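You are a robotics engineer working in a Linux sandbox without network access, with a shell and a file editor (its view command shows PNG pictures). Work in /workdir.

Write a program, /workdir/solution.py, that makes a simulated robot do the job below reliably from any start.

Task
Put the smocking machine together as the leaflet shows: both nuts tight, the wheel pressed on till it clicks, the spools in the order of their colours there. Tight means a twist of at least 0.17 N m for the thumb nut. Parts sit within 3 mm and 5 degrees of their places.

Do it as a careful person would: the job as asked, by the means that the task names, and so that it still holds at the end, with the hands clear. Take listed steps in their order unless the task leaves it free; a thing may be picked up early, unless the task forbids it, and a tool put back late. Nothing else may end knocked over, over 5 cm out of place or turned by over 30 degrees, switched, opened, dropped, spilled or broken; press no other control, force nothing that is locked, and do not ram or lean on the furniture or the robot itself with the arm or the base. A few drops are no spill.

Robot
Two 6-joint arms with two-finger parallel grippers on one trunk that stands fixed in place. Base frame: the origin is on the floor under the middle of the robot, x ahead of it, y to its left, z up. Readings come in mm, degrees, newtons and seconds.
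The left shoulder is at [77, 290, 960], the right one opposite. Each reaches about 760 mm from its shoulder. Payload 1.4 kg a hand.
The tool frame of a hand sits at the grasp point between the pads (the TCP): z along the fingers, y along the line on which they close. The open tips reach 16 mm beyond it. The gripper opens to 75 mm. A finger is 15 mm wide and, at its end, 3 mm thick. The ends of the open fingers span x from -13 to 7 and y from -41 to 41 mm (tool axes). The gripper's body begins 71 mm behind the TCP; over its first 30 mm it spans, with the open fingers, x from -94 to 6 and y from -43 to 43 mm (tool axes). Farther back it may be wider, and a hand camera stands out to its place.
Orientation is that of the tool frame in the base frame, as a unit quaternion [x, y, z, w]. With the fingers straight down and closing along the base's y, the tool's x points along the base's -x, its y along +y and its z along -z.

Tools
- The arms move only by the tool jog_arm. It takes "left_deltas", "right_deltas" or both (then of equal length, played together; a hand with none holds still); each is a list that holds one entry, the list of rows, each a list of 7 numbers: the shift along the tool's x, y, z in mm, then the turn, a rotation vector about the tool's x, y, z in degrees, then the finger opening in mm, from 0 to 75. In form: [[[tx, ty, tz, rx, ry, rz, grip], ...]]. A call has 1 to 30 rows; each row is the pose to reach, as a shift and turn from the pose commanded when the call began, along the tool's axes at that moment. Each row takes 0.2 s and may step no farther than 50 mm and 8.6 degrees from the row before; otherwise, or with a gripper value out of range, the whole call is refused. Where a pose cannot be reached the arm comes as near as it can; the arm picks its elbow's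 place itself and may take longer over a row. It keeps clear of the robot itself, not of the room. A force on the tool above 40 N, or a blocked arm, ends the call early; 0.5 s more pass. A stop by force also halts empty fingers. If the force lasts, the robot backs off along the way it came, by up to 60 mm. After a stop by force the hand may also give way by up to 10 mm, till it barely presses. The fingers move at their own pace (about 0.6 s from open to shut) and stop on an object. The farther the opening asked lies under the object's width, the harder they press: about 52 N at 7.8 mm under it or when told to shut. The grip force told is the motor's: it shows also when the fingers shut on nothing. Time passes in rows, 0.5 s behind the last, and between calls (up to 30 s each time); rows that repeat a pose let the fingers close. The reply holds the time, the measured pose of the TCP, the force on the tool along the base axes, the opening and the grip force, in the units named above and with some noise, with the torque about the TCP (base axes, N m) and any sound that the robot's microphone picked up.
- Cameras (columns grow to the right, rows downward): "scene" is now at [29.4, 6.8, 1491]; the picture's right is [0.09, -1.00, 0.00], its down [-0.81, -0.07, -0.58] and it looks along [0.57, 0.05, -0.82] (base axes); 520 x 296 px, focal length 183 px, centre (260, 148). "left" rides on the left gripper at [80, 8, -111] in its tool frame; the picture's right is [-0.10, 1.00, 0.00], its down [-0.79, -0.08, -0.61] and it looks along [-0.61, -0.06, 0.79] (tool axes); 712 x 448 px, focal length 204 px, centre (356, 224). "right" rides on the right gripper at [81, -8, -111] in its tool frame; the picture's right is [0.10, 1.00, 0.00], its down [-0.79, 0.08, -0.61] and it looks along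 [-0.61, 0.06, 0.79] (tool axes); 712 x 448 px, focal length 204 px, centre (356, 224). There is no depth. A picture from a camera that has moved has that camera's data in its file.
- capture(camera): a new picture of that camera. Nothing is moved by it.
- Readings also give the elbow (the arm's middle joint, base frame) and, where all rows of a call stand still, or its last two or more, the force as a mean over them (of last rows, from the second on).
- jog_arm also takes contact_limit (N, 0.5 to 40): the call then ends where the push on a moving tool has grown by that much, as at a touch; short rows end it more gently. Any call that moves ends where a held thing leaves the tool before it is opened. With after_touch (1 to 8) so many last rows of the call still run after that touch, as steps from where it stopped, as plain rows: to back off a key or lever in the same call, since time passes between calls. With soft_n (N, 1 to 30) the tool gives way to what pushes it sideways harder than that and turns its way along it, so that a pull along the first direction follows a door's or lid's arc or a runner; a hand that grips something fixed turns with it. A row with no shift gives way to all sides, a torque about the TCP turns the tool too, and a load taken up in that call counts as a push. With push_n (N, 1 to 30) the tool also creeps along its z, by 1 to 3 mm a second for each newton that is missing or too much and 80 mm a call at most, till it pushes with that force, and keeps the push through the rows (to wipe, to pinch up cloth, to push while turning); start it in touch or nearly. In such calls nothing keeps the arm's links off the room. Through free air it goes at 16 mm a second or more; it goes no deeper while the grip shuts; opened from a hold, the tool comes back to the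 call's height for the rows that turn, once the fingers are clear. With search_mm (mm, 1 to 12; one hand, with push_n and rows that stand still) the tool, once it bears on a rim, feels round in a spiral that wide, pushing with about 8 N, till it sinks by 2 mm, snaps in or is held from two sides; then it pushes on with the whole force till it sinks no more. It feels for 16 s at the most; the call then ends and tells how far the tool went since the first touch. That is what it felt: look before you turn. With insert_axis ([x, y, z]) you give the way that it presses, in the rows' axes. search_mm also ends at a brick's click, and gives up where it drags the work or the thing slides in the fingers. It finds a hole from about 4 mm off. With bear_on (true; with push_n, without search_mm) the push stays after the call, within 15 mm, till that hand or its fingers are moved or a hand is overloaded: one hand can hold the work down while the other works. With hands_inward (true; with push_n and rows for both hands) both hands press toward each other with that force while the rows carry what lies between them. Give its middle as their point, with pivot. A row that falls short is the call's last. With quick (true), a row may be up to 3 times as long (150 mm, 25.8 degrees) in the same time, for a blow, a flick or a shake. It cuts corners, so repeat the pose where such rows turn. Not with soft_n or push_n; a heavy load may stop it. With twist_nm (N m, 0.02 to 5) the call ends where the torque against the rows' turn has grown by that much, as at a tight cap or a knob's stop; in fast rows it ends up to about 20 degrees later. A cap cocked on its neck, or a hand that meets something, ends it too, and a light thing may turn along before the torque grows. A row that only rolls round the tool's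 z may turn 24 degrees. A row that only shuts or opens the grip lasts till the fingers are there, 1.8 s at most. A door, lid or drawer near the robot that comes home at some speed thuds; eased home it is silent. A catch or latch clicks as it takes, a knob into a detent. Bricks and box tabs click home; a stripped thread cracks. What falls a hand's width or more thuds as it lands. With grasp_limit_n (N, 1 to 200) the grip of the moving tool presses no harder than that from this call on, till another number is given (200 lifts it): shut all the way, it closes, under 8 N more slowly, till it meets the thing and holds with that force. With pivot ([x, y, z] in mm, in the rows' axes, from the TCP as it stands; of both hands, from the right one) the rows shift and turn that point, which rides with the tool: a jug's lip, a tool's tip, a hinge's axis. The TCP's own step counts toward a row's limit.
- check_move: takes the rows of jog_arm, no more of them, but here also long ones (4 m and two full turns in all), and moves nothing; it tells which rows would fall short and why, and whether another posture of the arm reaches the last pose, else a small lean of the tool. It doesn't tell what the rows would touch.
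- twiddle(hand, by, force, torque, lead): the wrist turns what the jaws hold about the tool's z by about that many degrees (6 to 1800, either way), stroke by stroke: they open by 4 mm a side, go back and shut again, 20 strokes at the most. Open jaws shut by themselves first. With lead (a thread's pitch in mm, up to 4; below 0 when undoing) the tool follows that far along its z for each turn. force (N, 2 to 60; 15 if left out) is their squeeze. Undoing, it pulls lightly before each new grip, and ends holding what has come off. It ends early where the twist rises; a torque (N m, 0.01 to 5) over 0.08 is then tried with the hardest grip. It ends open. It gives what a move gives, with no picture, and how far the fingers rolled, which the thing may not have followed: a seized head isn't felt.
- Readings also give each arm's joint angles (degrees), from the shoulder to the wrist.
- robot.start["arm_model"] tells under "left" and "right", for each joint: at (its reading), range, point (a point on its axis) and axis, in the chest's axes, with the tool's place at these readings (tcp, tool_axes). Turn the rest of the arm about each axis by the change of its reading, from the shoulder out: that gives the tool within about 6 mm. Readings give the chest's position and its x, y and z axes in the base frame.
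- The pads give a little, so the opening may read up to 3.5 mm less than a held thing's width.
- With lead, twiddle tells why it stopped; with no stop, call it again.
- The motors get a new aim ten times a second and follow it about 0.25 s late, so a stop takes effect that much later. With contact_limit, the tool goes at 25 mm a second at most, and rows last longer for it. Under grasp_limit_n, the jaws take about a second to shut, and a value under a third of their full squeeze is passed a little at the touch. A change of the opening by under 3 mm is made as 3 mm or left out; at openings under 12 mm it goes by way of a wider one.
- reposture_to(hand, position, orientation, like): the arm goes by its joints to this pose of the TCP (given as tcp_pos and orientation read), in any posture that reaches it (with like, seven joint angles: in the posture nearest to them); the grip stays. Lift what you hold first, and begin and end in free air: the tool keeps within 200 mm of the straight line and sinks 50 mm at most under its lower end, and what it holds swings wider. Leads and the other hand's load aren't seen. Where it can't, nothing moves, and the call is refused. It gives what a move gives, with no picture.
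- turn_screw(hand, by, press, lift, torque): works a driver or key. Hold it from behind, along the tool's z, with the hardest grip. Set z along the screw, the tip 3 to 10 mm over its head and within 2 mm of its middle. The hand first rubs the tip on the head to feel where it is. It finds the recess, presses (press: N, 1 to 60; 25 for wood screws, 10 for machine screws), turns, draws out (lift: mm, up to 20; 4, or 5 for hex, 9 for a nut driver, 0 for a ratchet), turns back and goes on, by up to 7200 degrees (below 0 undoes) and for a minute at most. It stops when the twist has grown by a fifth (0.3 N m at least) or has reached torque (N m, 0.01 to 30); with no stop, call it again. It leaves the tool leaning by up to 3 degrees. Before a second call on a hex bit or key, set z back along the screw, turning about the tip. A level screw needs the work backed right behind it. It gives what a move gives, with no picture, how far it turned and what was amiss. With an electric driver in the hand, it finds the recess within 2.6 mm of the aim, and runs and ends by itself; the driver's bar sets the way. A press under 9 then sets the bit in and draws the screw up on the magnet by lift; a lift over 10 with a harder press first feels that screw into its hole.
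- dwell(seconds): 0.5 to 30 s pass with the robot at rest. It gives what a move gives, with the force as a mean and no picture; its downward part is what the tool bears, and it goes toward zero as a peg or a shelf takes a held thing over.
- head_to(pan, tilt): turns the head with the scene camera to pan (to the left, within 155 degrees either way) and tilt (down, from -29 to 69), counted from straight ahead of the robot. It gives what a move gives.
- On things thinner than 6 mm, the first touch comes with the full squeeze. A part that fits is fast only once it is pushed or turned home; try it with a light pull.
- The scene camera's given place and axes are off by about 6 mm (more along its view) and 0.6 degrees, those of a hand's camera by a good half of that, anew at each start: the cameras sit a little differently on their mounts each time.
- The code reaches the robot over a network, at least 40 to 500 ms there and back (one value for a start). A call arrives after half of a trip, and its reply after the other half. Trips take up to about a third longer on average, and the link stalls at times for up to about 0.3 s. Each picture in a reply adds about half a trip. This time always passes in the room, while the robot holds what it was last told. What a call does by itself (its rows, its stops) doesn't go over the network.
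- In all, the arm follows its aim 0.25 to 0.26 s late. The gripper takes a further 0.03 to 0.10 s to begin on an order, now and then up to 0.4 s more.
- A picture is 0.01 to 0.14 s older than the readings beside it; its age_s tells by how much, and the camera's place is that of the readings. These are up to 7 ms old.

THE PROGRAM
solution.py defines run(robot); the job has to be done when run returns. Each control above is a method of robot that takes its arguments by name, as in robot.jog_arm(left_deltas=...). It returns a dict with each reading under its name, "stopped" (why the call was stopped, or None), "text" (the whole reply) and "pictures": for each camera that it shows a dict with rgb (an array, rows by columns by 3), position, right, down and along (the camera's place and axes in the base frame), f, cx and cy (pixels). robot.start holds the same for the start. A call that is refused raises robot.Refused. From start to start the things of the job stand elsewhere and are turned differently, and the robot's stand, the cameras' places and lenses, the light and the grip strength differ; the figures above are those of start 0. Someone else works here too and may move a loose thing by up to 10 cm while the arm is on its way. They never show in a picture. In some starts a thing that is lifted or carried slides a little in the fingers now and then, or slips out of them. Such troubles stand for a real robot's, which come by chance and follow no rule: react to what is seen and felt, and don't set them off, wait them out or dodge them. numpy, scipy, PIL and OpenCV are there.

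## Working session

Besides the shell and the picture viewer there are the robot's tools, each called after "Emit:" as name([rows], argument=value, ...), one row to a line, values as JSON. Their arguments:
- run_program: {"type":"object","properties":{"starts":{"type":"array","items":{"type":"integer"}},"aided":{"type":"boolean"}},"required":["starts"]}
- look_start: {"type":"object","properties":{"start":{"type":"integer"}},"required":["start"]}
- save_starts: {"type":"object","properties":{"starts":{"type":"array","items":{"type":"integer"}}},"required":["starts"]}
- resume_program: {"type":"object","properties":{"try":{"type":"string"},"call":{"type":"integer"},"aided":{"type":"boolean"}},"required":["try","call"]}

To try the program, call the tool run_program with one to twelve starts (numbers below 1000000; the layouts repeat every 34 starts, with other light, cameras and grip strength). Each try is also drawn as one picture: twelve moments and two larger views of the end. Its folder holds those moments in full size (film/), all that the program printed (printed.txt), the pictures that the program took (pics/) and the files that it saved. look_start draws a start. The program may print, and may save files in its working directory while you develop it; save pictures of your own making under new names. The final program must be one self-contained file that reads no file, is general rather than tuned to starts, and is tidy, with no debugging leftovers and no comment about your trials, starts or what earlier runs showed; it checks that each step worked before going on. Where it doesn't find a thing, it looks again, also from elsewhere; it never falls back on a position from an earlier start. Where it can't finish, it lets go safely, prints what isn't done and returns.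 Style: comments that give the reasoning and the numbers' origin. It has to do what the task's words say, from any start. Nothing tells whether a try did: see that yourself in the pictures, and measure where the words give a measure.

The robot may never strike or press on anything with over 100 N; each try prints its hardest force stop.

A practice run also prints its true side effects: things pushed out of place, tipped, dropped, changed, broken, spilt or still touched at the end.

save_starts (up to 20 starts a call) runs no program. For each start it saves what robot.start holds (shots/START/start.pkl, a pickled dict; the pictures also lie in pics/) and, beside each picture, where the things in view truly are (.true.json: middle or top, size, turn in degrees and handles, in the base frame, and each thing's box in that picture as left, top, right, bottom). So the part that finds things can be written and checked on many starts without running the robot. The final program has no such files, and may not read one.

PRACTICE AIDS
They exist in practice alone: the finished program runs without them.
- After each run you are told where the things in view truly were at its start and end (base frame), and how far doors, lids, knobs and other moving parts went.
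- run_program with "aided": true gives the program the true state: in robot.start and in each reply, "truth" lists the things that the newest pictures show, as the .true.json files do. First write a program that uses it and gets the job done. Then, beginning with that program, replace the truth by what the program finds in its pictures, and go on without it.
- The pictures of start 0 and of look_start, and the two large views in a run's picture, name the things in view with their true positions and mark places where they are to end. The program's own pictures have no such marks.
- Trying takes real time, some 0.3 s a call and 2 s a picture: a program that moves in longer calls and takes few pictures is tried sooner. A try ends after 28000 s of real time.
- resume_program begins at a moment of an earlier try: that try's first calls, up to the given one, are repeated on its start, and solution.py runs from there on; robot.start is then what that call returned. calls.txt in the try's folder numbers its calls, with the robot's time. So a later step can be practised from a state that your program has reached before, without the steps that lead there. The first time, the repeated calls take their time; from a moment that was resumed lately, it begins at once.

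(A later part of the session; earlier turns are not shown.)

```bash
cd /workdir && ls && wc -l src/* dev/* && cat src/a_geom.py src/b_joints.py
```

```text
__pycache__
dev
explib.py
kin.py
pics
runs
shots
solution.py
src
start0
tab.py
v.py
      0 src/__pycache__
     92 src/a_geom.py
     61 src/b_joints.py
    123 src/c_shape.py
    213 src/d_parts.py
    210 src/e_view.py
     67 src/f_hand.py
    256 src/g_arm.py
     20 src/h_board.py
    125 src/i_plan.py
    132 src/j_carry.py
     43 src/k_seat.py
    125 dev/P.pkl
      0 dev/__pycache__
     48 dev/ba.py
     31 dev/boot.py
     31 dev/harness.py
     47 dev/job1.py
     24 dev/lag.py
     67 dev/models.py
      9 dev/t1.py
     15 dev/t10.py
     55 dev/t11.py
     29 dev/t12.py
     16 dev/t13.py
     18 dev/t14.py
     14 dev/t15.py
     59 dev/t16.py
      5 dev/t17.py
     17 dev/t18.py
     11 dev/t19.py
     14 dev/t2.py
     17 dev/t20.py
     12 dev/t21.py
     13 dev/t3.py
     13 dev/t30.py
     29 dev/t31.py
     15 dev/t32.py
      3 dev/t33.py
     11 dev/t4.py
     13 dev/t5.py
     12 dev/t6.py
      9 dev/t7.py
     10 dev/t8.py
     26 dev/t9.py
     21 dev/truthlib.py
     60 dev/util.py
   2241 totalwc: src/__pycache__: Is a directory
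wc: dev/__pycache__: Is a directory
```

```bash
cd /workdir && cat src/c_shape.py src/d_parts.py
```

```text
from a_geom import *
# ----------------------------------------------------------------------------
# Shapes: the edges that a camera can see, and convex solids that hide them
# ----------------------------------------------------------------------------


class Solid:
    """A convex body, kept as its corners and its faces' planes."""

    def __init__(self, corners):
        self.corners = np.asarray(corners, float)
        self.planes = np.unique(ConvexHull(self.corners).equations.round(6), axis=0)
        self.middle = (self.corners.min(0) + self.corners.max(0)) / 2
        self.radius = np.linalg.norm(self.corners - self.middle, axis=1).max()

    def hides(self, points, eye):
        """Which points lie behind this body, seen from eye. It is thinned so as not to hide its own edges."""
        ray = eye - points
        t = np.clip(((self.middle - points) * ray).sum(1) / (ray * ray).sum(1), 0, 1)
        near = np.flatnonzero(((points + t[:, None] * ray - self.middle) ** 2).sum(1) < self.radius ** 2)
        hidden = np.zeros(len(points), bool)
        if len(near):
            height = points[near] @ self.planes[:, :3].T + self.planes[:, 3] + 0.12
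            rate = ray[near] @ self.planes[:, :3].T
            t = -height / np.where(np.abs(rate) < 1e-9, 1e-9, rate)
            enter = np.where(rate <= -1e-9, t, 0).max(1).clip(0, None)
            hidden[near] = enter < np.where(rate > -1e-9, t, 1).min(1).clip(None, 1)
        return hidden

    def cloud(self, pitch):
        """Points all over the surface, about `pitch` apart."""
        points = []
        for a, b, c in self.corners[ConvexHull(self.corners).simplices]:
            count = int(2 * max(norm(b - a), norm(c - a), norm(c - b)) / pitch) + 1
            u, v = np.array(np.triu_indices(count + 1))[..., None] / count
            points.append(a + v * (b - a) + u * (c - b))
        points = np.vstack([self.corners] + points)
        return points[np.unique(np.floor(points / pitch), axis=0, return_index=True)[1]]


def box_corners(lo, hi):
    return np.array(list(itertools.product(*zip(lo, hi))), float)


def circle(centre, axis, radius, count):
    """Points and tangents of a circle round a coordinate axis."""
    u, v = np.roll(axis, 1), np.roll(axis, 2)
    a = (np.arange(count)[:, None] + 0.5) * 2 * np.pi / count
    return centre + radius * (np.cos(a) * u + np.sin(a) * v), np.cos(a) * v - np.sin(a) * u


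class Shape:
    """A thing's edges as rows of: point, tangent, length, and a radius where the row is the axis of a round
    side, whose outline depends on the eye."""

    def __init__(self, pitch=1.0):
        self.pitch = pitch
        self.rows = np.zeros((0, 8))
        self.solids = []

    def line(self, a, b, radius=0.0):
        a, b = np.asarray(a, float), np.asarray(b, float)
        count = max(2, int(round(norm(b - a) / self.pitch)))
        t = (np.arange(count)[:, None] + 0.5) / count
        rest = np.tile(np.r_[unit(b - a), norm(b - a) / count, radius], (count, 1))
        self.rows = np.vstack([self.rows, np.hstack([a + t * (b - a), rest])])

    def loop(self, corners):
        for a, b in zip(corners, np.roll(corners, 1, axis=0)):
            self.line(a, b)

    def rectangle(self, x0, x1, y0, y1, z):
        self.loop([(x0, y0, z), (x1, y0, z), (x1, y1, z), (x0, y1, z)])

    def rim(self, centre, axis, radius):
        count = max(12, int(round(2 * np.pi * radius / self.pitch)))
        rest = np.tile([2 * np.pi * radius / count, 0], (count, 1))
        self.rows = np.vstack([self.rows, np.hstack([*circle(np.asarray(centre), axis, radius, count), rest])])

    def box(self, lo, hi, edges=True):
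        corners = box_corners(lo, hi)
        self.solids.append(Solid(corners))
        for a, b in itertools.combinations(corners, 2):
            if edges and np.count_nonzero(a - b) == 1:
                self.line(a, b)

    def prism(self, outline, y0, y1):
        """The edges of an outline in x and z, drawn out along y."""
        for y in (y0, y1):
            self.loop([(x, y, z) for x, z in outline])
        for x, z in outline:
            self.line((x, y0, z), (x, y1, z))

    def rod(self, centre, axis, radius, start, end, rims=(True, True)):
        ends = [np.asarray(centre) + axis * start, np.asarray(centre) + axis * end]
        self.solids.append(Solid(np.vstack([circle(e, axis, radius, 16)[0] for e in ends])))
        self.line(*ends, radius)
        self.line(*ends, -radius)
        for e, drawn in zip(ends, rims):
            if drawn:
                self.rim(e, axis, radius)

    def edges(self, eye):
        """Points, tangents and lengths of all edges for an eye in the shape's frame, hidden ones too."""
        point, tangent, radius = self.rows[:, :3], self.rows[:, 3:6], self.rows[:, 7:]
        out = eye - point
        out -= tangent * (out * tangent).sum(1, keepdims=True)
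        sine = np.clip(np.abs(radius) / np.maximum(np.linalg.norm(out, axis=1, keepdims=True), 1e-6), 0, 1)
        out = unit(out)
        point = point + radius * np.sqrt(1 - sine ** 2) * np.cross(tangent, out) + np.abs(radius) * sine * out
        return point, tangent, self.rows[:, 6]

    def hides(self, points, eye):
        hidden = np.zeros(len(points), bool)
        for solid in self.solids:
            hidden |= solid.hides(points, eye)
        return hidden

    def corners(self):
        return np.vstack([s.corners for s in self.solids])

    def cloud(self, pitch):
        return np.vstack([s.cloud(pitch) for s in self.solids])
from c_shape import *
# ----------------------------------------------------------------------------
# The kit, as measured in close pictures. All places are in the board's frame: its origin is under the middle of
# the machine's base, x runs away from the robot, y to the left, and z is the height over the floor
# ----------------------------------------------------------------------------

TABLE, MAT, BASE = 740.0, 749.1, 765.0  # heights of the three surfaces
BOARD = np.array([[-190.0, -400.0], [130.0, 400.0]])
SLOT_X, SLOT_Y = 25.0, 85.0  # middles of the base's two slots
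PIN_X, PIN_Y, PIN_TOP = -47.0, (80.0, 40.0, 0.0, -40.0, -80.0), 787.0  # the spools' pins, from the left
CHEEK_FOOT = 753.0  # height of a seated cheek's bottom
CHEEK_HEIGHT, CHEEK_SLOT, STUD_X, STUD_TOP = 67.0, 28.0, 16.5, 84.5  # in the cheek's own frame
JOURNAL, SHOULDER = 6.0, 99.0  # a roller's bearing radius, and where the drive roller steps down for the wheel
LYING = rot(X, 90)  # lays a round part's axis (its z) along -y


def board_shape():
    s = Shape(2.5)
    s.box((*BOARD[0], TABLE), (*BOARD[1], MAT), edges=False)
    s.rectangle(-185.1, 124.9, -395.1, 395.1, MAT)
    s.box((-70, -100, MAT), (70, 100, BASE))
    s.box((10, 180, MAT), (90, 320, 760.9))  # the cheeks' rack
    s.box((-155, -340, MAT), (-95.2, -300, 758.9))  # the wheel's stand
    for side in (1, -1):
        s.rectangle(SLOT_X - 25.5, SLOT_X + 25.5, side * SLOT_Y - 6.4, side * SLOT_Y + 6.4, BASE)
        s.rectangle(24.5, 75.5, 243.6 + side * 35, 256.4 + side * 35, 760.9)
        s.box((-13.5, side * 83 - 255, MAT), (83.5, side * 83 - 245, 767))  # the rollers' cradle
    s.pitch = 1.0
    for y in PIN_Y:
        s.rod((PIN_X, y, 0), Z, 2.4, BASE, PIN_TOP, (False, True))
        s.rod((-130, 200 + 1.25 * y, 0), Z, 1.9, MAT, 761.2, (False, True))  # pegs for spare spools
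    return s


def cheek_shape():
    s, top, low = Shape(), CHEEK_HEIGHT - 0.2, CHEEK_SLOT - 0.2
    s.prism([(-24.8, 0), (24.8, 0), (24.8, top), (6.4, top), (6.4, low), (-6.4, low), (-6.4, top), (-24.8, top)], -5.9, 5.9)
    for x0, x1, z in ((-24.8, -6.4, top), (6.4, 24.8, top), (-24.8, 24.8, low)):
        s.box((x0, -5.9, 0), (x1, 5.9, z), edges=False)
    s.rod((STUD_X, 0, 0), Z, 2.9, top, STUD_TOP)
    s.rod((-STUD_X, 0, 0), Z, 2.65, top, 74.7)
    return s


def roller_shape(drive):
    s = Shape(1.5)
    s.rod(0 * Z, Z, 12.65, -73, 73)
    s.rod(0 * Z, Z, 5.9, -94, -73, (True, False))
    s.rod(0 * Z, Z, 5.9, 73, SHOULDER if drive else 94, (False, True))
    if drive:
        s.rod(0 * Z, Z, 3.8, SHOULDER, 112.3, (False, True))
    return s


def block_shape():
    s = Shape(0.7)
    s.box((-10.9, 7, -7), (10.9, 9.4, 7))
    s.box((-10.9, -9.4, -7), (10.9, -7, 7))
    s.box((-5.8, -7, -7), (5.8, 7, 7))
    return s


def strap_shape():
    s = Shape(0.7)
    s.box((-24.85, -7.2, -4.35), (24.85, 7.2, 4.35))
    for x, z in itertools.product((STUD_X, -STUD_X), (4.35, -4.35)):
        s.rim((x, 0, z), Z, 3.5)
    return s


def nut_shape():
    s = Shape(0.7)
    s.rod(0 * Z, Z, 12.3, -1.8, 6.7)
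    s.rod(0 * Z, Z, 6.0, -6.7, -1.8, (True, False))
    for z in (6.7, -6.7):
        s.rim(z * Z, Z, 3.5)
    return s


def wheel_shape():
    s = Shape()
    s.rod(0 * Z, Z, 21.9, -6.9, 6.9)
    s.rim(-6.9 * Z, Z, 4.3)
    return s


def spool_shape():
    s = Shape(0.7)
    s.rod(0 * Z, Z, 11.1, -14.3, 14.3, (False, False))
    for z in (15, -15):
        s.rod(0 * Z, Z, 11.8, *sorted((z, z * 14.3 / 15)))
        s.rim(z * Z, Z, 3.5)
    return s


class Kind:
    """A sort of part.
    grips: closing axis, point between the pads, width, how far the tips may reach past that point (best first), cost;
    rests: the axes that point up when it lies still, the usual one first;
    flips: the axes about which half a turn leaves it the same, as any turn about z does for a round part;
    weight in N."""

    def __init__(self, name, shape, grips, rests, flips=(), round_part=False, weight=0.2):
        self.name, self.shape, self.round, self.weight = name, shape, round_part, weight
        self.rests = [swing(up, Z) for up in rests]
        self.flips = [np.eye(3)] + [rot(axis, 180) for axis in flips]
        spins = [rot(Z, a) for a in range(0, 360, 10)] if round_part else [np.eye(3)]
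        self.alike = np.array([pose(R=flip @ spin) for flip in self.flips for spin in spins])
        self.corners, self.cloud = shape.corners(), shape.cloud(3.0)
        grasps = []  # the tool's pose in the part's frame, coming from all round each closing axis
        for axis, point, width, depths, cost in grips:
            for y, angle, depth in itertools.product((axis, -axis), range(0, 360, 5), depths):
                z = rot(axis, angle) @ np.roll(axis, 1)
                T = pose(point, np.c_[np.cross(y, z), y, z]) @ pose(Z * depth - TIP_MIDDLE)
                grasps.append((T, width, cost + 0.25 * abs(depths[0] - depth)))
        self.grasps, self.widths, self.costs = map(np.array, zip(*grasps))
        Kind.known[name] = self  # DEV

    known = {}  # DEV
    def __reduce__(self): return (kind_named, (self.name,))  # DEV

    def resting(self, R, x, y, level):
        """Its pose when it is turned by R and its lowest point is at that level."""
        return pose((x, y, level - (self.corners @ R[2]).min()), R)


def kind_named(name): return Kind.known[name]  # DEV
TIP_MIDDLE = np.array([1.75, 0, 16])  # the middle of the fingers' end edge, in the tool frame
CHEEK = Kind("cheek", cheek_shape(), [(Y, (-14, 0, 52), 12.0, (10,), 0), (X, (0, 0, 55), 49.6, (6, 3, 0), 4)],
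             (Z, Y, -Y, X, -X), weight=0.8)
DRIVE_ROLLER = Kind("drive roller", roller_shape(True), [(X, (0, 0, 0), 25.3, (9, 6, 4), 0)], (X,), (), True, 3.0)
TOP_ROLLER = Kind("top roller", roller_shape(False), [(X, (0, 0, 0), 25.3, (9, 6, 4), 0)], (X,), (X,), True, 3.0)
BLOCK = Kind("bearing block", block_shape(), [(Y, (0, 0, 0), 19.0, (3, 1, 0, -1, -2), 0), (X, (0, 0, 0), 21.8, (3, 1, -1), 4),
                                              (Z, (0, 0, 0), 14.0, (3, 1, -1), 4)], (Z, X, Y), (X, Y, Z))
STRAP = Kind("top strap", strap_shape(), [(Y, (0, 0, 0), 14.5, (2, 1, 0, -1), 0), (X, (0, 0, 0), 49.7, (2, 0, -1), 4)],
             (Z, Y), (X, Y, Z))
NUT = Kind("thumb nut", nut_shape(), [(X, (0, 0, 2.5), 24.6, (5, 3, 1), 0)], (Z, X, -Z), (), True)
WHEEL = Kind("hand wheel", wheel_shape(), [(X, (0, 0, 0), 44.0, (5, 3, 1), 0)], (X, Z, -Z), (), True, 0.3)
SPOOL = Kind("spool", spool_shape(), [(X, (0, 0, 0), 23.0, (4, 1, -2), 0)], (Z, X), (X,), True)


class Thing:
    """One part and where it is believed to be. A landmark is known well enough to locate a camera by."""

    def __init__(self, kind, T):
        self.kind, self.T = kind, T
        self.landmark = self.held = self.fitted = False
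        self.colour = None

    @property
    def body(self):
        return self.kind.shape, self.T


class Relief:
    """The height of whatever stands on the table, on a grid of 1 mm. The hands come from above, so a pose that
    clears this can also be reached straight down."""

    LOW, SIZE = np.array([-620.0, -850.0]), np.array([980, 1800])

    def __init__(self, bodies, under=None):
        self.heights = np.full(self.SIZE, TABLE, np.float32) if under is None else under.heights.copy()
        self.widened = {}
        for shape, T in bodies:
            for solid in shape.solids:
                cells = self.cells(apply(T, solid.corners))
                (i0, j0), (i1, j1) = cells.min(0), cells.max(0) + 1
                x, y = np.ogrid[i0:i1, j0:j1]
                top, bottom = np.inf, -np.inf
                for *normal, offset in solid.planes @ inv(T):
                    level = -(normal[0] * (x + self.LOW[0]) + normal[1] * (y + self.LOW[1]) + offset)
                    if normal[2] > -1e-5:
                        top = np.minimum(top, level / max(normal[2], 1e-5))
                    else:
                        bottom = np.maximum(bottom, level / normal[2])
                patch = self.heights[i0:i1, j0:j1]
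                patch[:] = np.where(top >= bottom, np.maximum(patch, top), patch)

    def cells(self, points):
        return np.round(points[..., :2] - self.LOW).astype(int).clip(0, self.SIZE - 1)

    def height(self, points, margin):
        """The height of the highest thing within `margin` mm of each point."""
        if margin not in self.widened:
            disc = cv2.getStructuringElement(cv2.MORPH_ELLIPSE, (2 * margin + 1,) * 2)
            self.widened[margin] = cv2.dilate(self.heights, disc)
        cells = self.cells(points)
        return self.widened[margin][cells[..., 0], cells[..., 1]]

    def clearance(self, points, margin):
        return (points[..., 2] - self.height(points, margin)).min(-1)


class World:
    """The board, the parts, and where the robot stands (site: its base frame in the board's)."""

    def __init__(self, site):
        self.site = site
        self.board = (board_shape(), np.eye(4))
        self.things = []
        keep_out = Shape()
        keep_out.box((-100, -420, TABLE), (125, 420, 900), edges=False)  # the beam that carries the arms
        self.walls = [(keep_out, site)]
        self.ground = Relief([self.board] + self.walls)

    def landmarks(self):
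        return [self.board] + [t.body for t in self.things if t.landmark and not t.held]

    def standing(self, but=None):
        return [t.body for t in self.things if not t.held and t is not but]

    def relief(self, but=None):
        return Relief(self.standing(but), self.ground)
```

```bash
cd /workdir && cat src/e_view.py src/f_hand.py
```

```text
from d_parts import *
# ----------------------------------------------------------------------------
# Pictures, and fitting shapes to their edges
# ----------------------------------------------------------------------------

DIRECTIONS = 12  # bins of edge direction in the maps for coarse searches


def sample(image, uv):
    uv = uv.astype(np.float32)
    return cv2.remap(image, uv[..., 0], uv[..., 1], cv2.INTER_LINEAR, borderMode=cv2.BORDER_REPLICATE)


class View:
    """A picture, its camera's pose (axes: right, down, along) and the (shape, pose) pairs that ride with it."""

    def __init__(self, picture):
        self.rgb = np.asarray(picture["rgb"], np.uint8)
        axes = np.array([picture["right"], picture["down"], picture["along"]], float).T
        self.told = pose(picture["position"], Rotation.from_matrix(axes).as_matrix())
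        self.T = self.told.copy()
        self.f = float(picture["f"])
        self.centre = np.array([picture["cx"], picture["cy"]]) - 0.5  # pixel indices count from a pixel's middle
        self.size = np.array(self.rgb.shape[1::-1])
        self.riders = []
        # Brightness and two colour differences, the latter weighted up since shading hardly changes them.
        # A lens blurs light, not grey values, so edges are located with the camera's gamma undone. The
        # logarithm makes contrasts count alike in light and shade; the 25 keeps the grain of black areas down.
        rgb = self.rgb.astype(np.float32)
        mix = np.float32([[0.3, 1.2, 0.5], [0.5, -1.2, 0.5], [0.2, 0, -1.0]])
        self.light = cv2.GaussianBlur(110 * (rgb / 110) ** 1.8, (0, 0), 0.6) @ mix
        self.tone = np.log(cv2.GaussianBlur(rgb, (0, 0), 0.6) + 25) @ mix
        self.maps = {}

    def project(self, points, T=None):
        """Pixels and depths of points in the base frame, for the camera at T."""
        local = apply(inv(self.T if T is None else T), points)
        return self.centre + self.f * local[..., :2] / np.maximum(local[..., 2:], 1e-3), local[..., 2]

    def rays(self, uv):
        uv = (np.asarray(uv, float) - self.centre) / self.f
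        return unit(np.concatenate([uv, np.ones_like(uv[..., :1])], -1) @ self.T[:3, :3].T)

    def on_level(self, uv, z):
        ray = self.rays(uv)
        return self.T[:3, 3] + ray * (z - self.T[2, 3]) / np.minimum(ray[..., 2:], -1e-3)

    def inside(self, uv, border=3):
        return ((uv >= border) & (uv <= self.size - 1 - border)).all(-1)

    def hidden(self, points, things):
        """Which points are behind the things, or behind what rides with the camera."""
        hidden = np.zeros(len(points), bool)
        for shape, T in list(things) + [(s, self.T @ T) for s, T in self.riders]:
            rest = np.flatnonzero(~hidden)
            back = inv(T)
            hidden[rest] = shape.hides(apply(back, points[rest]), apply(back, self.T[:3, 3]))
        return hidden

    def edges(self, things, others=()):
        """The visible edge points of things (base frame), their tangents, and their lengths in pixels."""
        parts = []
        for shape, T in things:
            point, tangent, length = shape.edges(apply(inv(T), self.T[:3, 3]))
            parts.append(np.c_[apply(T, point), tangent @ T[:3, :3].T, length])
        rows = np.vstack(parts)
        uv, depth = self.project(rows[:, :3])
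        pixels = np.linalg.norm(self.project(rows[:, :3] + rows[:, 3:6] * rows[:, 6:])[0] - uv, axis=1)
        # About one point for every 1.5 pixels of edge is all that the picture can tell apart.
        keep = (depth > 20) & self.inside(uv) & (np.diff(np.floor(np.cumsum(pixels.clip(0, 1.5)) / 1.5), prepend=0) > 0)
        rows, pixels = rows[keep], pixels[keep].clip(1.5, 4)
        keep = ~self.hidden(rows[:, :3], list(things) + list(others))
        return rows[keep, :3], rows[keep, 3:6], pixels[keep]

    def normals(self, points, tangents):
        uv = self.project(points)[0]
        along = unit(self.project(points + tangents * 0.1)[0] - uv)
        return uv, np.stack([-along[..., 1], along[..., 0]], -1)

    def peaks(self, uv, normal, reach):
        """The picture's steps along each normal: offsets to a fraction of a pixel, and strengths from 0 to 1."""
        offsets = np.arange(-reach - 1, reach + 1.01, 0.5)
        line = uv[:, None] + normal[:, None] * offsets[:, None]
        along = normal[:, None, ::-1] * [1, -1]
        profile = sum(sample(self.light, line + along * k) for k in (-1, 0, 1)) / 3
        step = np.linalg.norm(profile[:, 2:] - profile[:, :-2], axis=2)
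        left, mid, right = step[:, :-2], step[:, 1:-1], step[:, 2:]
        top = (mid > left) & (mid >= right)
        offset = offsets[2:-2] + 0.25 * top * (right - left) / np.maximum(2 * mid - left - right, 1e-6)
        contrast = mid / (profile[:, 2:-2, 0] + 10)
        return offset, top * contrast ** 2 / (contrast ** 2 + 0.09 ** 2)

    def edge_maps(self, blur):
        """For each direction, how near a pixel is to an edge that runs so, less what chance gives there."""
        if blur not in self.maps:
            gx, gy = (cv2.Sobel(self.tone, cv2.CV_32F, *d, scale=1 / 8) for d in ((1, 0), (0, 1)))
            xx, xy, yy = (gx * gx).sum(2), (gx * gy).sum(2), (gy * gy).sum(2)
            across = 0.5 * np.arctan2(2 * xy, xx - yy)
            power = xx + yy
            strength = power / (power + 0.03 ** 2 + 1.5 * cv2.GaussianBlur(power, (0, 0), 2))
            maps = []
            for k in range(DIRECTIONS):
                m = strength * np.maximum(np.cos(2 * (across - k * np.pi / DIRECTIONS)), 0) ** 3
                m = cv2.GaussianBlur(m.astype(np.float32), (0, 0), blur) * np.sqrt(1 + blur ** 2)
                maps.append(m - 0.7 * cv2.GaussianBlur(m, (0, 0), 3 * blur + 2))
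            self.maps[blur] = np.array(maps, np.float32)
        return self.maps[blur]

    def match(self, points, tangents, weights, blur):
        """Coarse scores of many sets of edge points (last two axes: point, xyz) at once."""
        uv, normal = self.normals(points, tangents)
        k = np.round(np.arctan2(normal[..., 1], normal[..., 0]) * DIRECTIONS / np.pi).astype(int) % DIRECTIONS
        at = np.round(uv).clip(0, self.size - 1).astype(int)
        return (self.edge_maps(blur)[k, at[..., 1], at[..., 0]] * self.inside(uv)) @ weights


def edge_equations(view, points, tangents, weights, origin, spread):
    """Normal equations for a small move (mm, and degrees about origin) that lays the points on the picture's
    edges, looked for within about `spread` pixels; and the length of edge that is found already."""
    if len(points) == 0:
        return np.zeros((6, 6)), np.zeros(6), 0.0
    uv, normal = view.normals(points, tangents)
    offset, strength = view.peaks(uv, normal, np.ceil(2.5 * spread))
    fit = strength * np.exp(-0.5 * (offset / spread) ** 2)
    best = fit.argmax(1)[:, None]
    miss, fit = np.take_along_axis(offset, best, 1)[:, 0], np.take_along_axis(fit, best, 1)[:, 0]
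    depth = view.project(points)[1][:, None]
    slope = np.c_[view.f * normal, -(normal * (uv - view.centre)).sum(1)] / depth @ view.T[:3, :3].T
    J = np.c_[slope, np.radians(np.cross(points - origin, slope))]
    # Errors along an edge go together over some 8 pixels, and are about half the spread.
    w = fit * weights / 8 / (0.5 * spread) ** 2
    return J.T @ (J * w[:, None]), J.T @ (w * miss), float(fit @ weights)


def belief(shift, turn, R=None):
    """The information matrix of a pose known to these deviations (mm, degrees) along the axes R."""
    axes = np.kron(np.eye(2), np.eye(3) if R is None else R[:3, :3])
    return axes @ np.diag(np.r_[np.ones(3) * shift, np.ones(3) * turn] ** -2.0) @ axes.T


class Fit:
    """A fitted pose, its information matrix, and how many of the pixels of edge in view were found."""

    def __init__(self, T, information, found, visible):
        self.T, self.information, self.found, self.visible = T, information, found, visible
        self.share = found / max(visible, 1.0)


def fit_thing(views, shape, start, prior, information, others=(), spreads=(3, 2, 1.4, 1, 0.8)):
    """The pose of shape that agrees best with the views and with the prior pose."""
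    T = start
    for spread in spreads:
        seen = [(v, *v.edges([(shape, T)], others)) for v in views]
        back = inv(T)
        for _ in range(3):
            move = T @ back
            H, g, found = information.copy(), information @ gap(prior, T), 0.0
            for view, points, tangents, weights in seen:
                h, b, f = edge_equations(view, apply(move, points), tangents @ move[:3, :3].T, weights, T[:3, 3], spread)
                H, g, found = H + h, g + b, found + f
            T = nudge(T, np.linalg.solve(H, g))
    return Fit(T, H, found, sum(s[3].sum() for s in seen))


def fit_camera(sights, start, prior, information, others=(), spreads=(4, 2.5, 1.5, 1, 0.8)):
    """The camera pose that agrees best with the prior pose and with sights: (view, things in it) from one place."""
    T = start
    for spread in spreads:
        for view, _ in sights:
            view.T = T
        seen = [(view, *view.edges(things, others)) for view, things in sights]
        for _ in range(3):
            H, g, found = information.copy(), information @ gap(prior, T), 0.0
            for view, points, tangents, weights in seen:
                view.T = T
                h, b, f = edge_equations(view, points, tangents, weights, T[:3, 3], spread)
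                H, g, found = H + h, g - b, found + f
            T = nudge(T, np.linalg.solve(H, g))
    return Fit(T, H, found, sum(s[3].sum() for s in seen))


def distinct(scores, places, apart, count):
    """Indices of the best scores whose places are at least `apart` from each other."""
    scores, chosen = np.array(scores, float), []
    while len(chosen) < count and np.isfinite(scores.max()):
        chosen.append(int(scores.argmax()))
        scores[np.linalg.norm(places - places[chosen[-1]], axis=1) < apart] = -np.inf
    return chosen


def locate_camera(view, things, prior, information, others=()):
    """Like fit_camera, for a prior of any width: turning the camera makes up for most of any error of its pose,
    so turns are tried first, out to three deviations."""
    view.T = prior
    points, tangents, weights = view.edges(things, others)
    if len(points) == 0:
        return Fit(prior, information, 0.0, 0.0)
    eye = prior[:3, 3]
    variance = np.diag(np.linalg.inv(information))
    doubt = np.sqrt(variance[3:].max() + variance[:3].max() * np.degrees(1 / np.median(np.linalg.norm(points - eye, axis=1))) ** 2)
    if doubt < 0.6:
        return fit_camera([(view, things)], prior, prior, information, others, (3, 2, 1.4, 1, 0.8))
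    steps = np.arange(-12, 13.0)
    turns = np.array([w for w in itertools.product(steps, repeat=3) if norm(w) <= min(3 * doubt, 12)])
    some = slice(None, None, len(points) // 300 + 1)
    batches = np.array_split(Rotation.from_rotvec(turns, degrees=True).as_matrix(), len(turns) // 200 + 1)
    scores = np.concatenate([view.match((points[some] - eye) @ R + eye, tangents[some] @ R, weights[some], 3) for R in batches])
    fits = [fit_camera([(view, things)], nudge(prior, np.r_[0, 0, 0, turns[k]]), prior, information, others, (7, 5, 3, 2, 1.4, 1, 0.8))
            for k in distinct(scores, turns, 2.5, 4)]
    return max(fits, key=lambda fit: fit.found)
from e_view import *
from b_joints import *
# ----------------------------------------------------------------------------
# The hand's own shape, in the tool frame, as one hand's camera shows the other hand
# ----------------------------------------------------------------------------

FULL_OPENING = 75.0
TIP, TIP_FRONT, TIP_REAR = 16.0, 7.5, -4.0
# A finger is a wedge. For each level z: its front and rear edge (x), and its inner and outer face (y, from the pad).
FINGER = [(TIP, TIP_FRONT, TIP_REAR, 0, 2.5), (-14, 8, -35, 0.5, 7), (-36, 8.5, -62, 2, 16), (-52, 9, -90, 2.5, 22),
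          (-70, 9, -90, 2.5, 22)]
# The two outlines of a finger that its own camera sees against the table.
FINGER_OUTLINES = [[(7.78, 1.89, 14.13), (8.03, 6.86, -14.26), (8.35, 12.25, -28), (8.67, 21.7, -51.6)],
                   [(-2.83, -0.12, 15), (-17.12, -0.04, 0), (-34.77, 1.15, -20)], [(-2.83, 0.3, 16.13), (-2.83, 1.5, 16.13)]]


def finger_solids(opening, sides=(1, -1), fatter=0.0):
    return [Solid([(x, side * (opening / 2 + y), z + fatter) for z, front, rear, inner, outer in levels
                   for x in (front + fatter, rear - fatter) for y in (inner - fatter, outer + fatter)])
            for side in sides for levels in zip(FINGER, FINGER[1:])]


def body_solids():
    return [Solid(box_corners((-94, -50, -85), (8, 50, -60))), Solid(box_corners((-76, -32, -200), (-12, 32, -85)))]


def hand_screen(opening):
    """What the hand hides from its camera, with a rim for the picture's blur."""
    shape = Shape()
    shape.solids = finger_solids(opening, fatter=0.7) + body_solids()
    return shape


def finger_outlines(opening):
    shape = Shape()
    for side, outline in itertools.product((1, -1), FINGER_OUTLINES):
        corners = (np.array(outline) + Y * opening / 2) * [1, side, 1]
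        for a, b in zip(corners, corners[1:]):
            shape.line(a, b)
    return shape


class HandCloud:
    """Points on the hand for clearance checks: dense on the fingertips, which work within a millimetre or two
    of other things, and sparse on the rest, which keeps well away."""

    def __init__(self):
        tip, *root = finger_solids(0, (1,))
        housing = apply(pose((80, 0, -110), rot(Y, -37.5)), box_corners((-23, -32, -26), (23, 32, 2)))
        strut = box_corners((-12, -16, -130), (75, 16, -118))
        rest = body_solids() + [Solid(housing), Solid(strut)]
        self.fine = tip.cloud(2.5), np.vstack([s.cloud(7.0) for s in root]), np.vstack([s.cloud(12.0) for s in rest])
        self.rough = tip.corners, np.vstack([s.corners for s in root]), np.vstack([s.corners for s in rest])

    def points(self, opening, rough=False):
        tip, root, rest = self.rough if rough else self.fine
        return [np.vstack([p + Y * opening / 2, (p + Y * opening / 2) * [1, -1, 1]]) for p in (tip, root)] + [rest]

    def clearance(self, relief, T, opening, rough=False, wider=0):
        """Spare height of the hand at one pose or many; 0 is the least that is worked with. A rough check takes
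        the corners only: quick, and right wherever it finds no room."""
        margins = ((1, 1.0), (3, 3.0), (8, 6.0))  # sideways and below: for the tips, the fingers' roots, the rest
        return np.min([relief.clearance(apply(T, points), beside + wider) - below
                       for points, (beside, below) in zip(self.points(opening, rough), margins)], axis=0)


HAND_CLOUD = HandCloud()
```

```bash
cd /workdir && cat src/a_geom.py src/b_joints.py
```

```text
import itertools

import cv2
import numpy as np
from scipy.spatial import ConvexHull
from scipy.spatial.transform import Rotation

# ----------------------------------------------------------------------------
# Poses: 4 x 4 matrices, millimetres and degrees
# ----------------------------------------------------------------------------

X, Y, Z = np.eye(3)


def unit(v):
    v = np.asarray(v, float)
    return v / np.maximum(np.linalg.norm(v, axis=-1, keepdims=True), 1e-12)


def norm(v):
    return float(np.linalg.norm(v))


def wrap(angle, period=360.0):
    return (angle + period / 2) % period - period / 2


def rot(axis, degrees=1.0):
    """Rotation matrix of the rotation vector axis * degrees."""
    return cv2.Rodrigues(np.radians(np.asarray(axis, float) * degrees))[0]


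def rotvec(R):
    return Rotation.from_matrix(R[:3, :3]).as_rotvec(degrees=True)


def pose(p=(0, 0, 0), R=None):
    T = np.eye(4)
    T[:3, 3] = p
    if R is not None:
        T[:3, :3] = R
    return T


def inv(T):
    return pose(-T[:3, :3].T @ T[:3, 3], T[:3, :3].T)


def apply(T, points):
    """The points moved by the pose T; an array of poses gives a set of points for each."""
    if T.ndim > 2:
        return np.asarray(points, float) @ T[..., :3, :3].swapaxes(-1, -2) + T[..., None, :3, 3]
    return np.asarray(points, float) @ T[:3, :3].T + T[:3, 3]


def nudge(T, step):
    """T shifted by step[:3] and turned about its own origin by step[3:], both in the outer axes."""
    return pose(T[:3, 3] + step[:3], rot(step[3:]) @ T[:3, :3])


def gap(T, ref):
    """The step that nudges ref to T."""
    return np.r_[T[:3, 3] - ref[:3, 3], rotvec(T[:3, :3] @ ref[:3, :3].T)]


def shifted(T, by):
    return pose(by) @ T


def turned(T, about, R):
    """T turned by R round the point `about`."""
    return pose(about + R @ (T[:3, 3] - about), R @ T[:3, :3])


def heading(v):
    return float(np.degrees(np.arctan2(v[1], v[0])))


def angle_between(a, b):
    return float(np.degrees(np.arccos(np.clip(unit(a) @ unit(b), -1, 1))))


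def swing(a, b):
    """The smallest rotation that takes direction a to direction b."""
    axis = np.cross(unit(a), unit(b))
    if norm(axis) < 1e-9:
        axis = np.cross(a, X if abs(unit(a)[0]) < 0.9 else Y)
    return rot(unit(axis), angle_between(a, b))


def trace(*words):  # DEV
    print(*[np.array2string(w, precision=2, suppress_small=True, max_line_width=200) if isinstance(w, np.ndarray) else w for w in words])  # DEV
from a_geom import *
# ----------------------------------------------------------------------------
# Kinematics. Lengths and ranges are those of the robot's arm model; side is 1 for the left arm, -1 for the right
# ----------------------------------------------------------------------------

DOWN = np.diag([-1.0, 1.0, -1.0])  # the tool's axes with the fingers straight down
UPPER_ARM, FOREARM, WRIST, HAND = np.array([[0, 0, 264], [245, 0, 60], [0, 0, -74], [-44, 0, -166.3]])
SHOULDER_OUT = 20.0
# The elbow is straight at 14 degrees, and near that the arm loses its way; 38 costs only 11 mm of reach.
JOINT_RANGE = np.array([[-148, 173], [-88, 118], [38, 175], [-88, 88], [2, 178], [-118, 118]], float)


def shoulder(side):
    return np.array([60.0, 300.0 * side, 960.0])


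def chain(side, q):
    """The tool's pose at the joint angles q, and each joint's axis and a point on it."""
    a = rot(Z, -side * q[0])
    b = a @ rot(Y, q[1])
    c = b @ rot(Y, q[2] - 90)
    d = c @ rot(Y, q[3] - 90)
    e = d @ rot(X, side * (q[4] - 90))
    f = e @ rot(Z, side * q[5])
    points = np.cumsum([shoulder(side), a @ X * SHOULDER_OUT, b @ UPPER_ARM, c @ FOREARM, d @ WRIST, 0 * X], axis=0)
    axes = np.array([-side * Z, a @ Y, a @ Y, a @ Y, side * d @ X, side * e @ Z])
    return pose(points[-1] + f @ HAND, f @ DOWN), axes, points


def forward(side, q):
    return chain(side, q)[0]


def jacobian(side, q, offset=0.0):
    """Shift (mm) and turn (degrees) of the point at this offset from the TCP, for a degree of each joint."""
    T, axes, points = chain(side, q)
    return np.c_[np.radians(np.cross(axes, T[:3, 3] + offset - points)), axes].T


def backward(side, T):
    """The joint angles for one tool pose or an array of them. Beyond reach, the elbow comes out straight."""
    f = T[..., :3, :3] @ DOWN
    wrist = T[..., :3, 3] - f @ HAND - shoulder(side)
    pan = np.arctan2(wrist[..., 1], wrist[..., 0])
    cos, sin = np.cos(pan)[..., None], np.sin(pan)[..., None]
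    ahead, across = cos * f[..., 0, :] + sin * f[..., 1, :], cos * f[..., 1, :] - sin * f[..., 0, :]
    pitch = np.arctan2(ahead[..., 2], f[..., 2, 2])
    lean, roll = -np.arcsin(np.clip(across[..., 2], -1, 1)), np.arctan2(across[..., 0], across[..., 1])
    out = np.hypot(wrist[..., 0], wrist[..., 1]) - SHOULDER_OUT - WRIST[2] * np.sin(pitch)
    up = wrist[..., 2] - WRIST[2] * np.cos(pitch)
    upper, fore = norm(UPPER_ARM), norm(FOREARM)
    bend = np.arccos(np.clip((out ** 2 + up ** 2 - upper ** 2 - fore ** 2) / (2 * upper * fore), -1, 1))
    lift = np.arctan2(out, up) - np.arctan2(fore * np.sin(bend), upper + fore * np.cos(bend))
    elbow = bend + np.arctan2(FOREARM[2], FOREARM[0])
    q = [-side * pan, lift, elbow, pitch - lift - elbow + np.pi, np.pi / 2 + side * lean, side * roll]
    return np.degrees(np.stack(q, -1))


def spare(q):
    """Degrees left to the nearest end of a joint's range."""
    return np.minimum(q - JOINT_RANGE[:, 0], JOINT_RANGE[:, 1] - q).min(-1)
```

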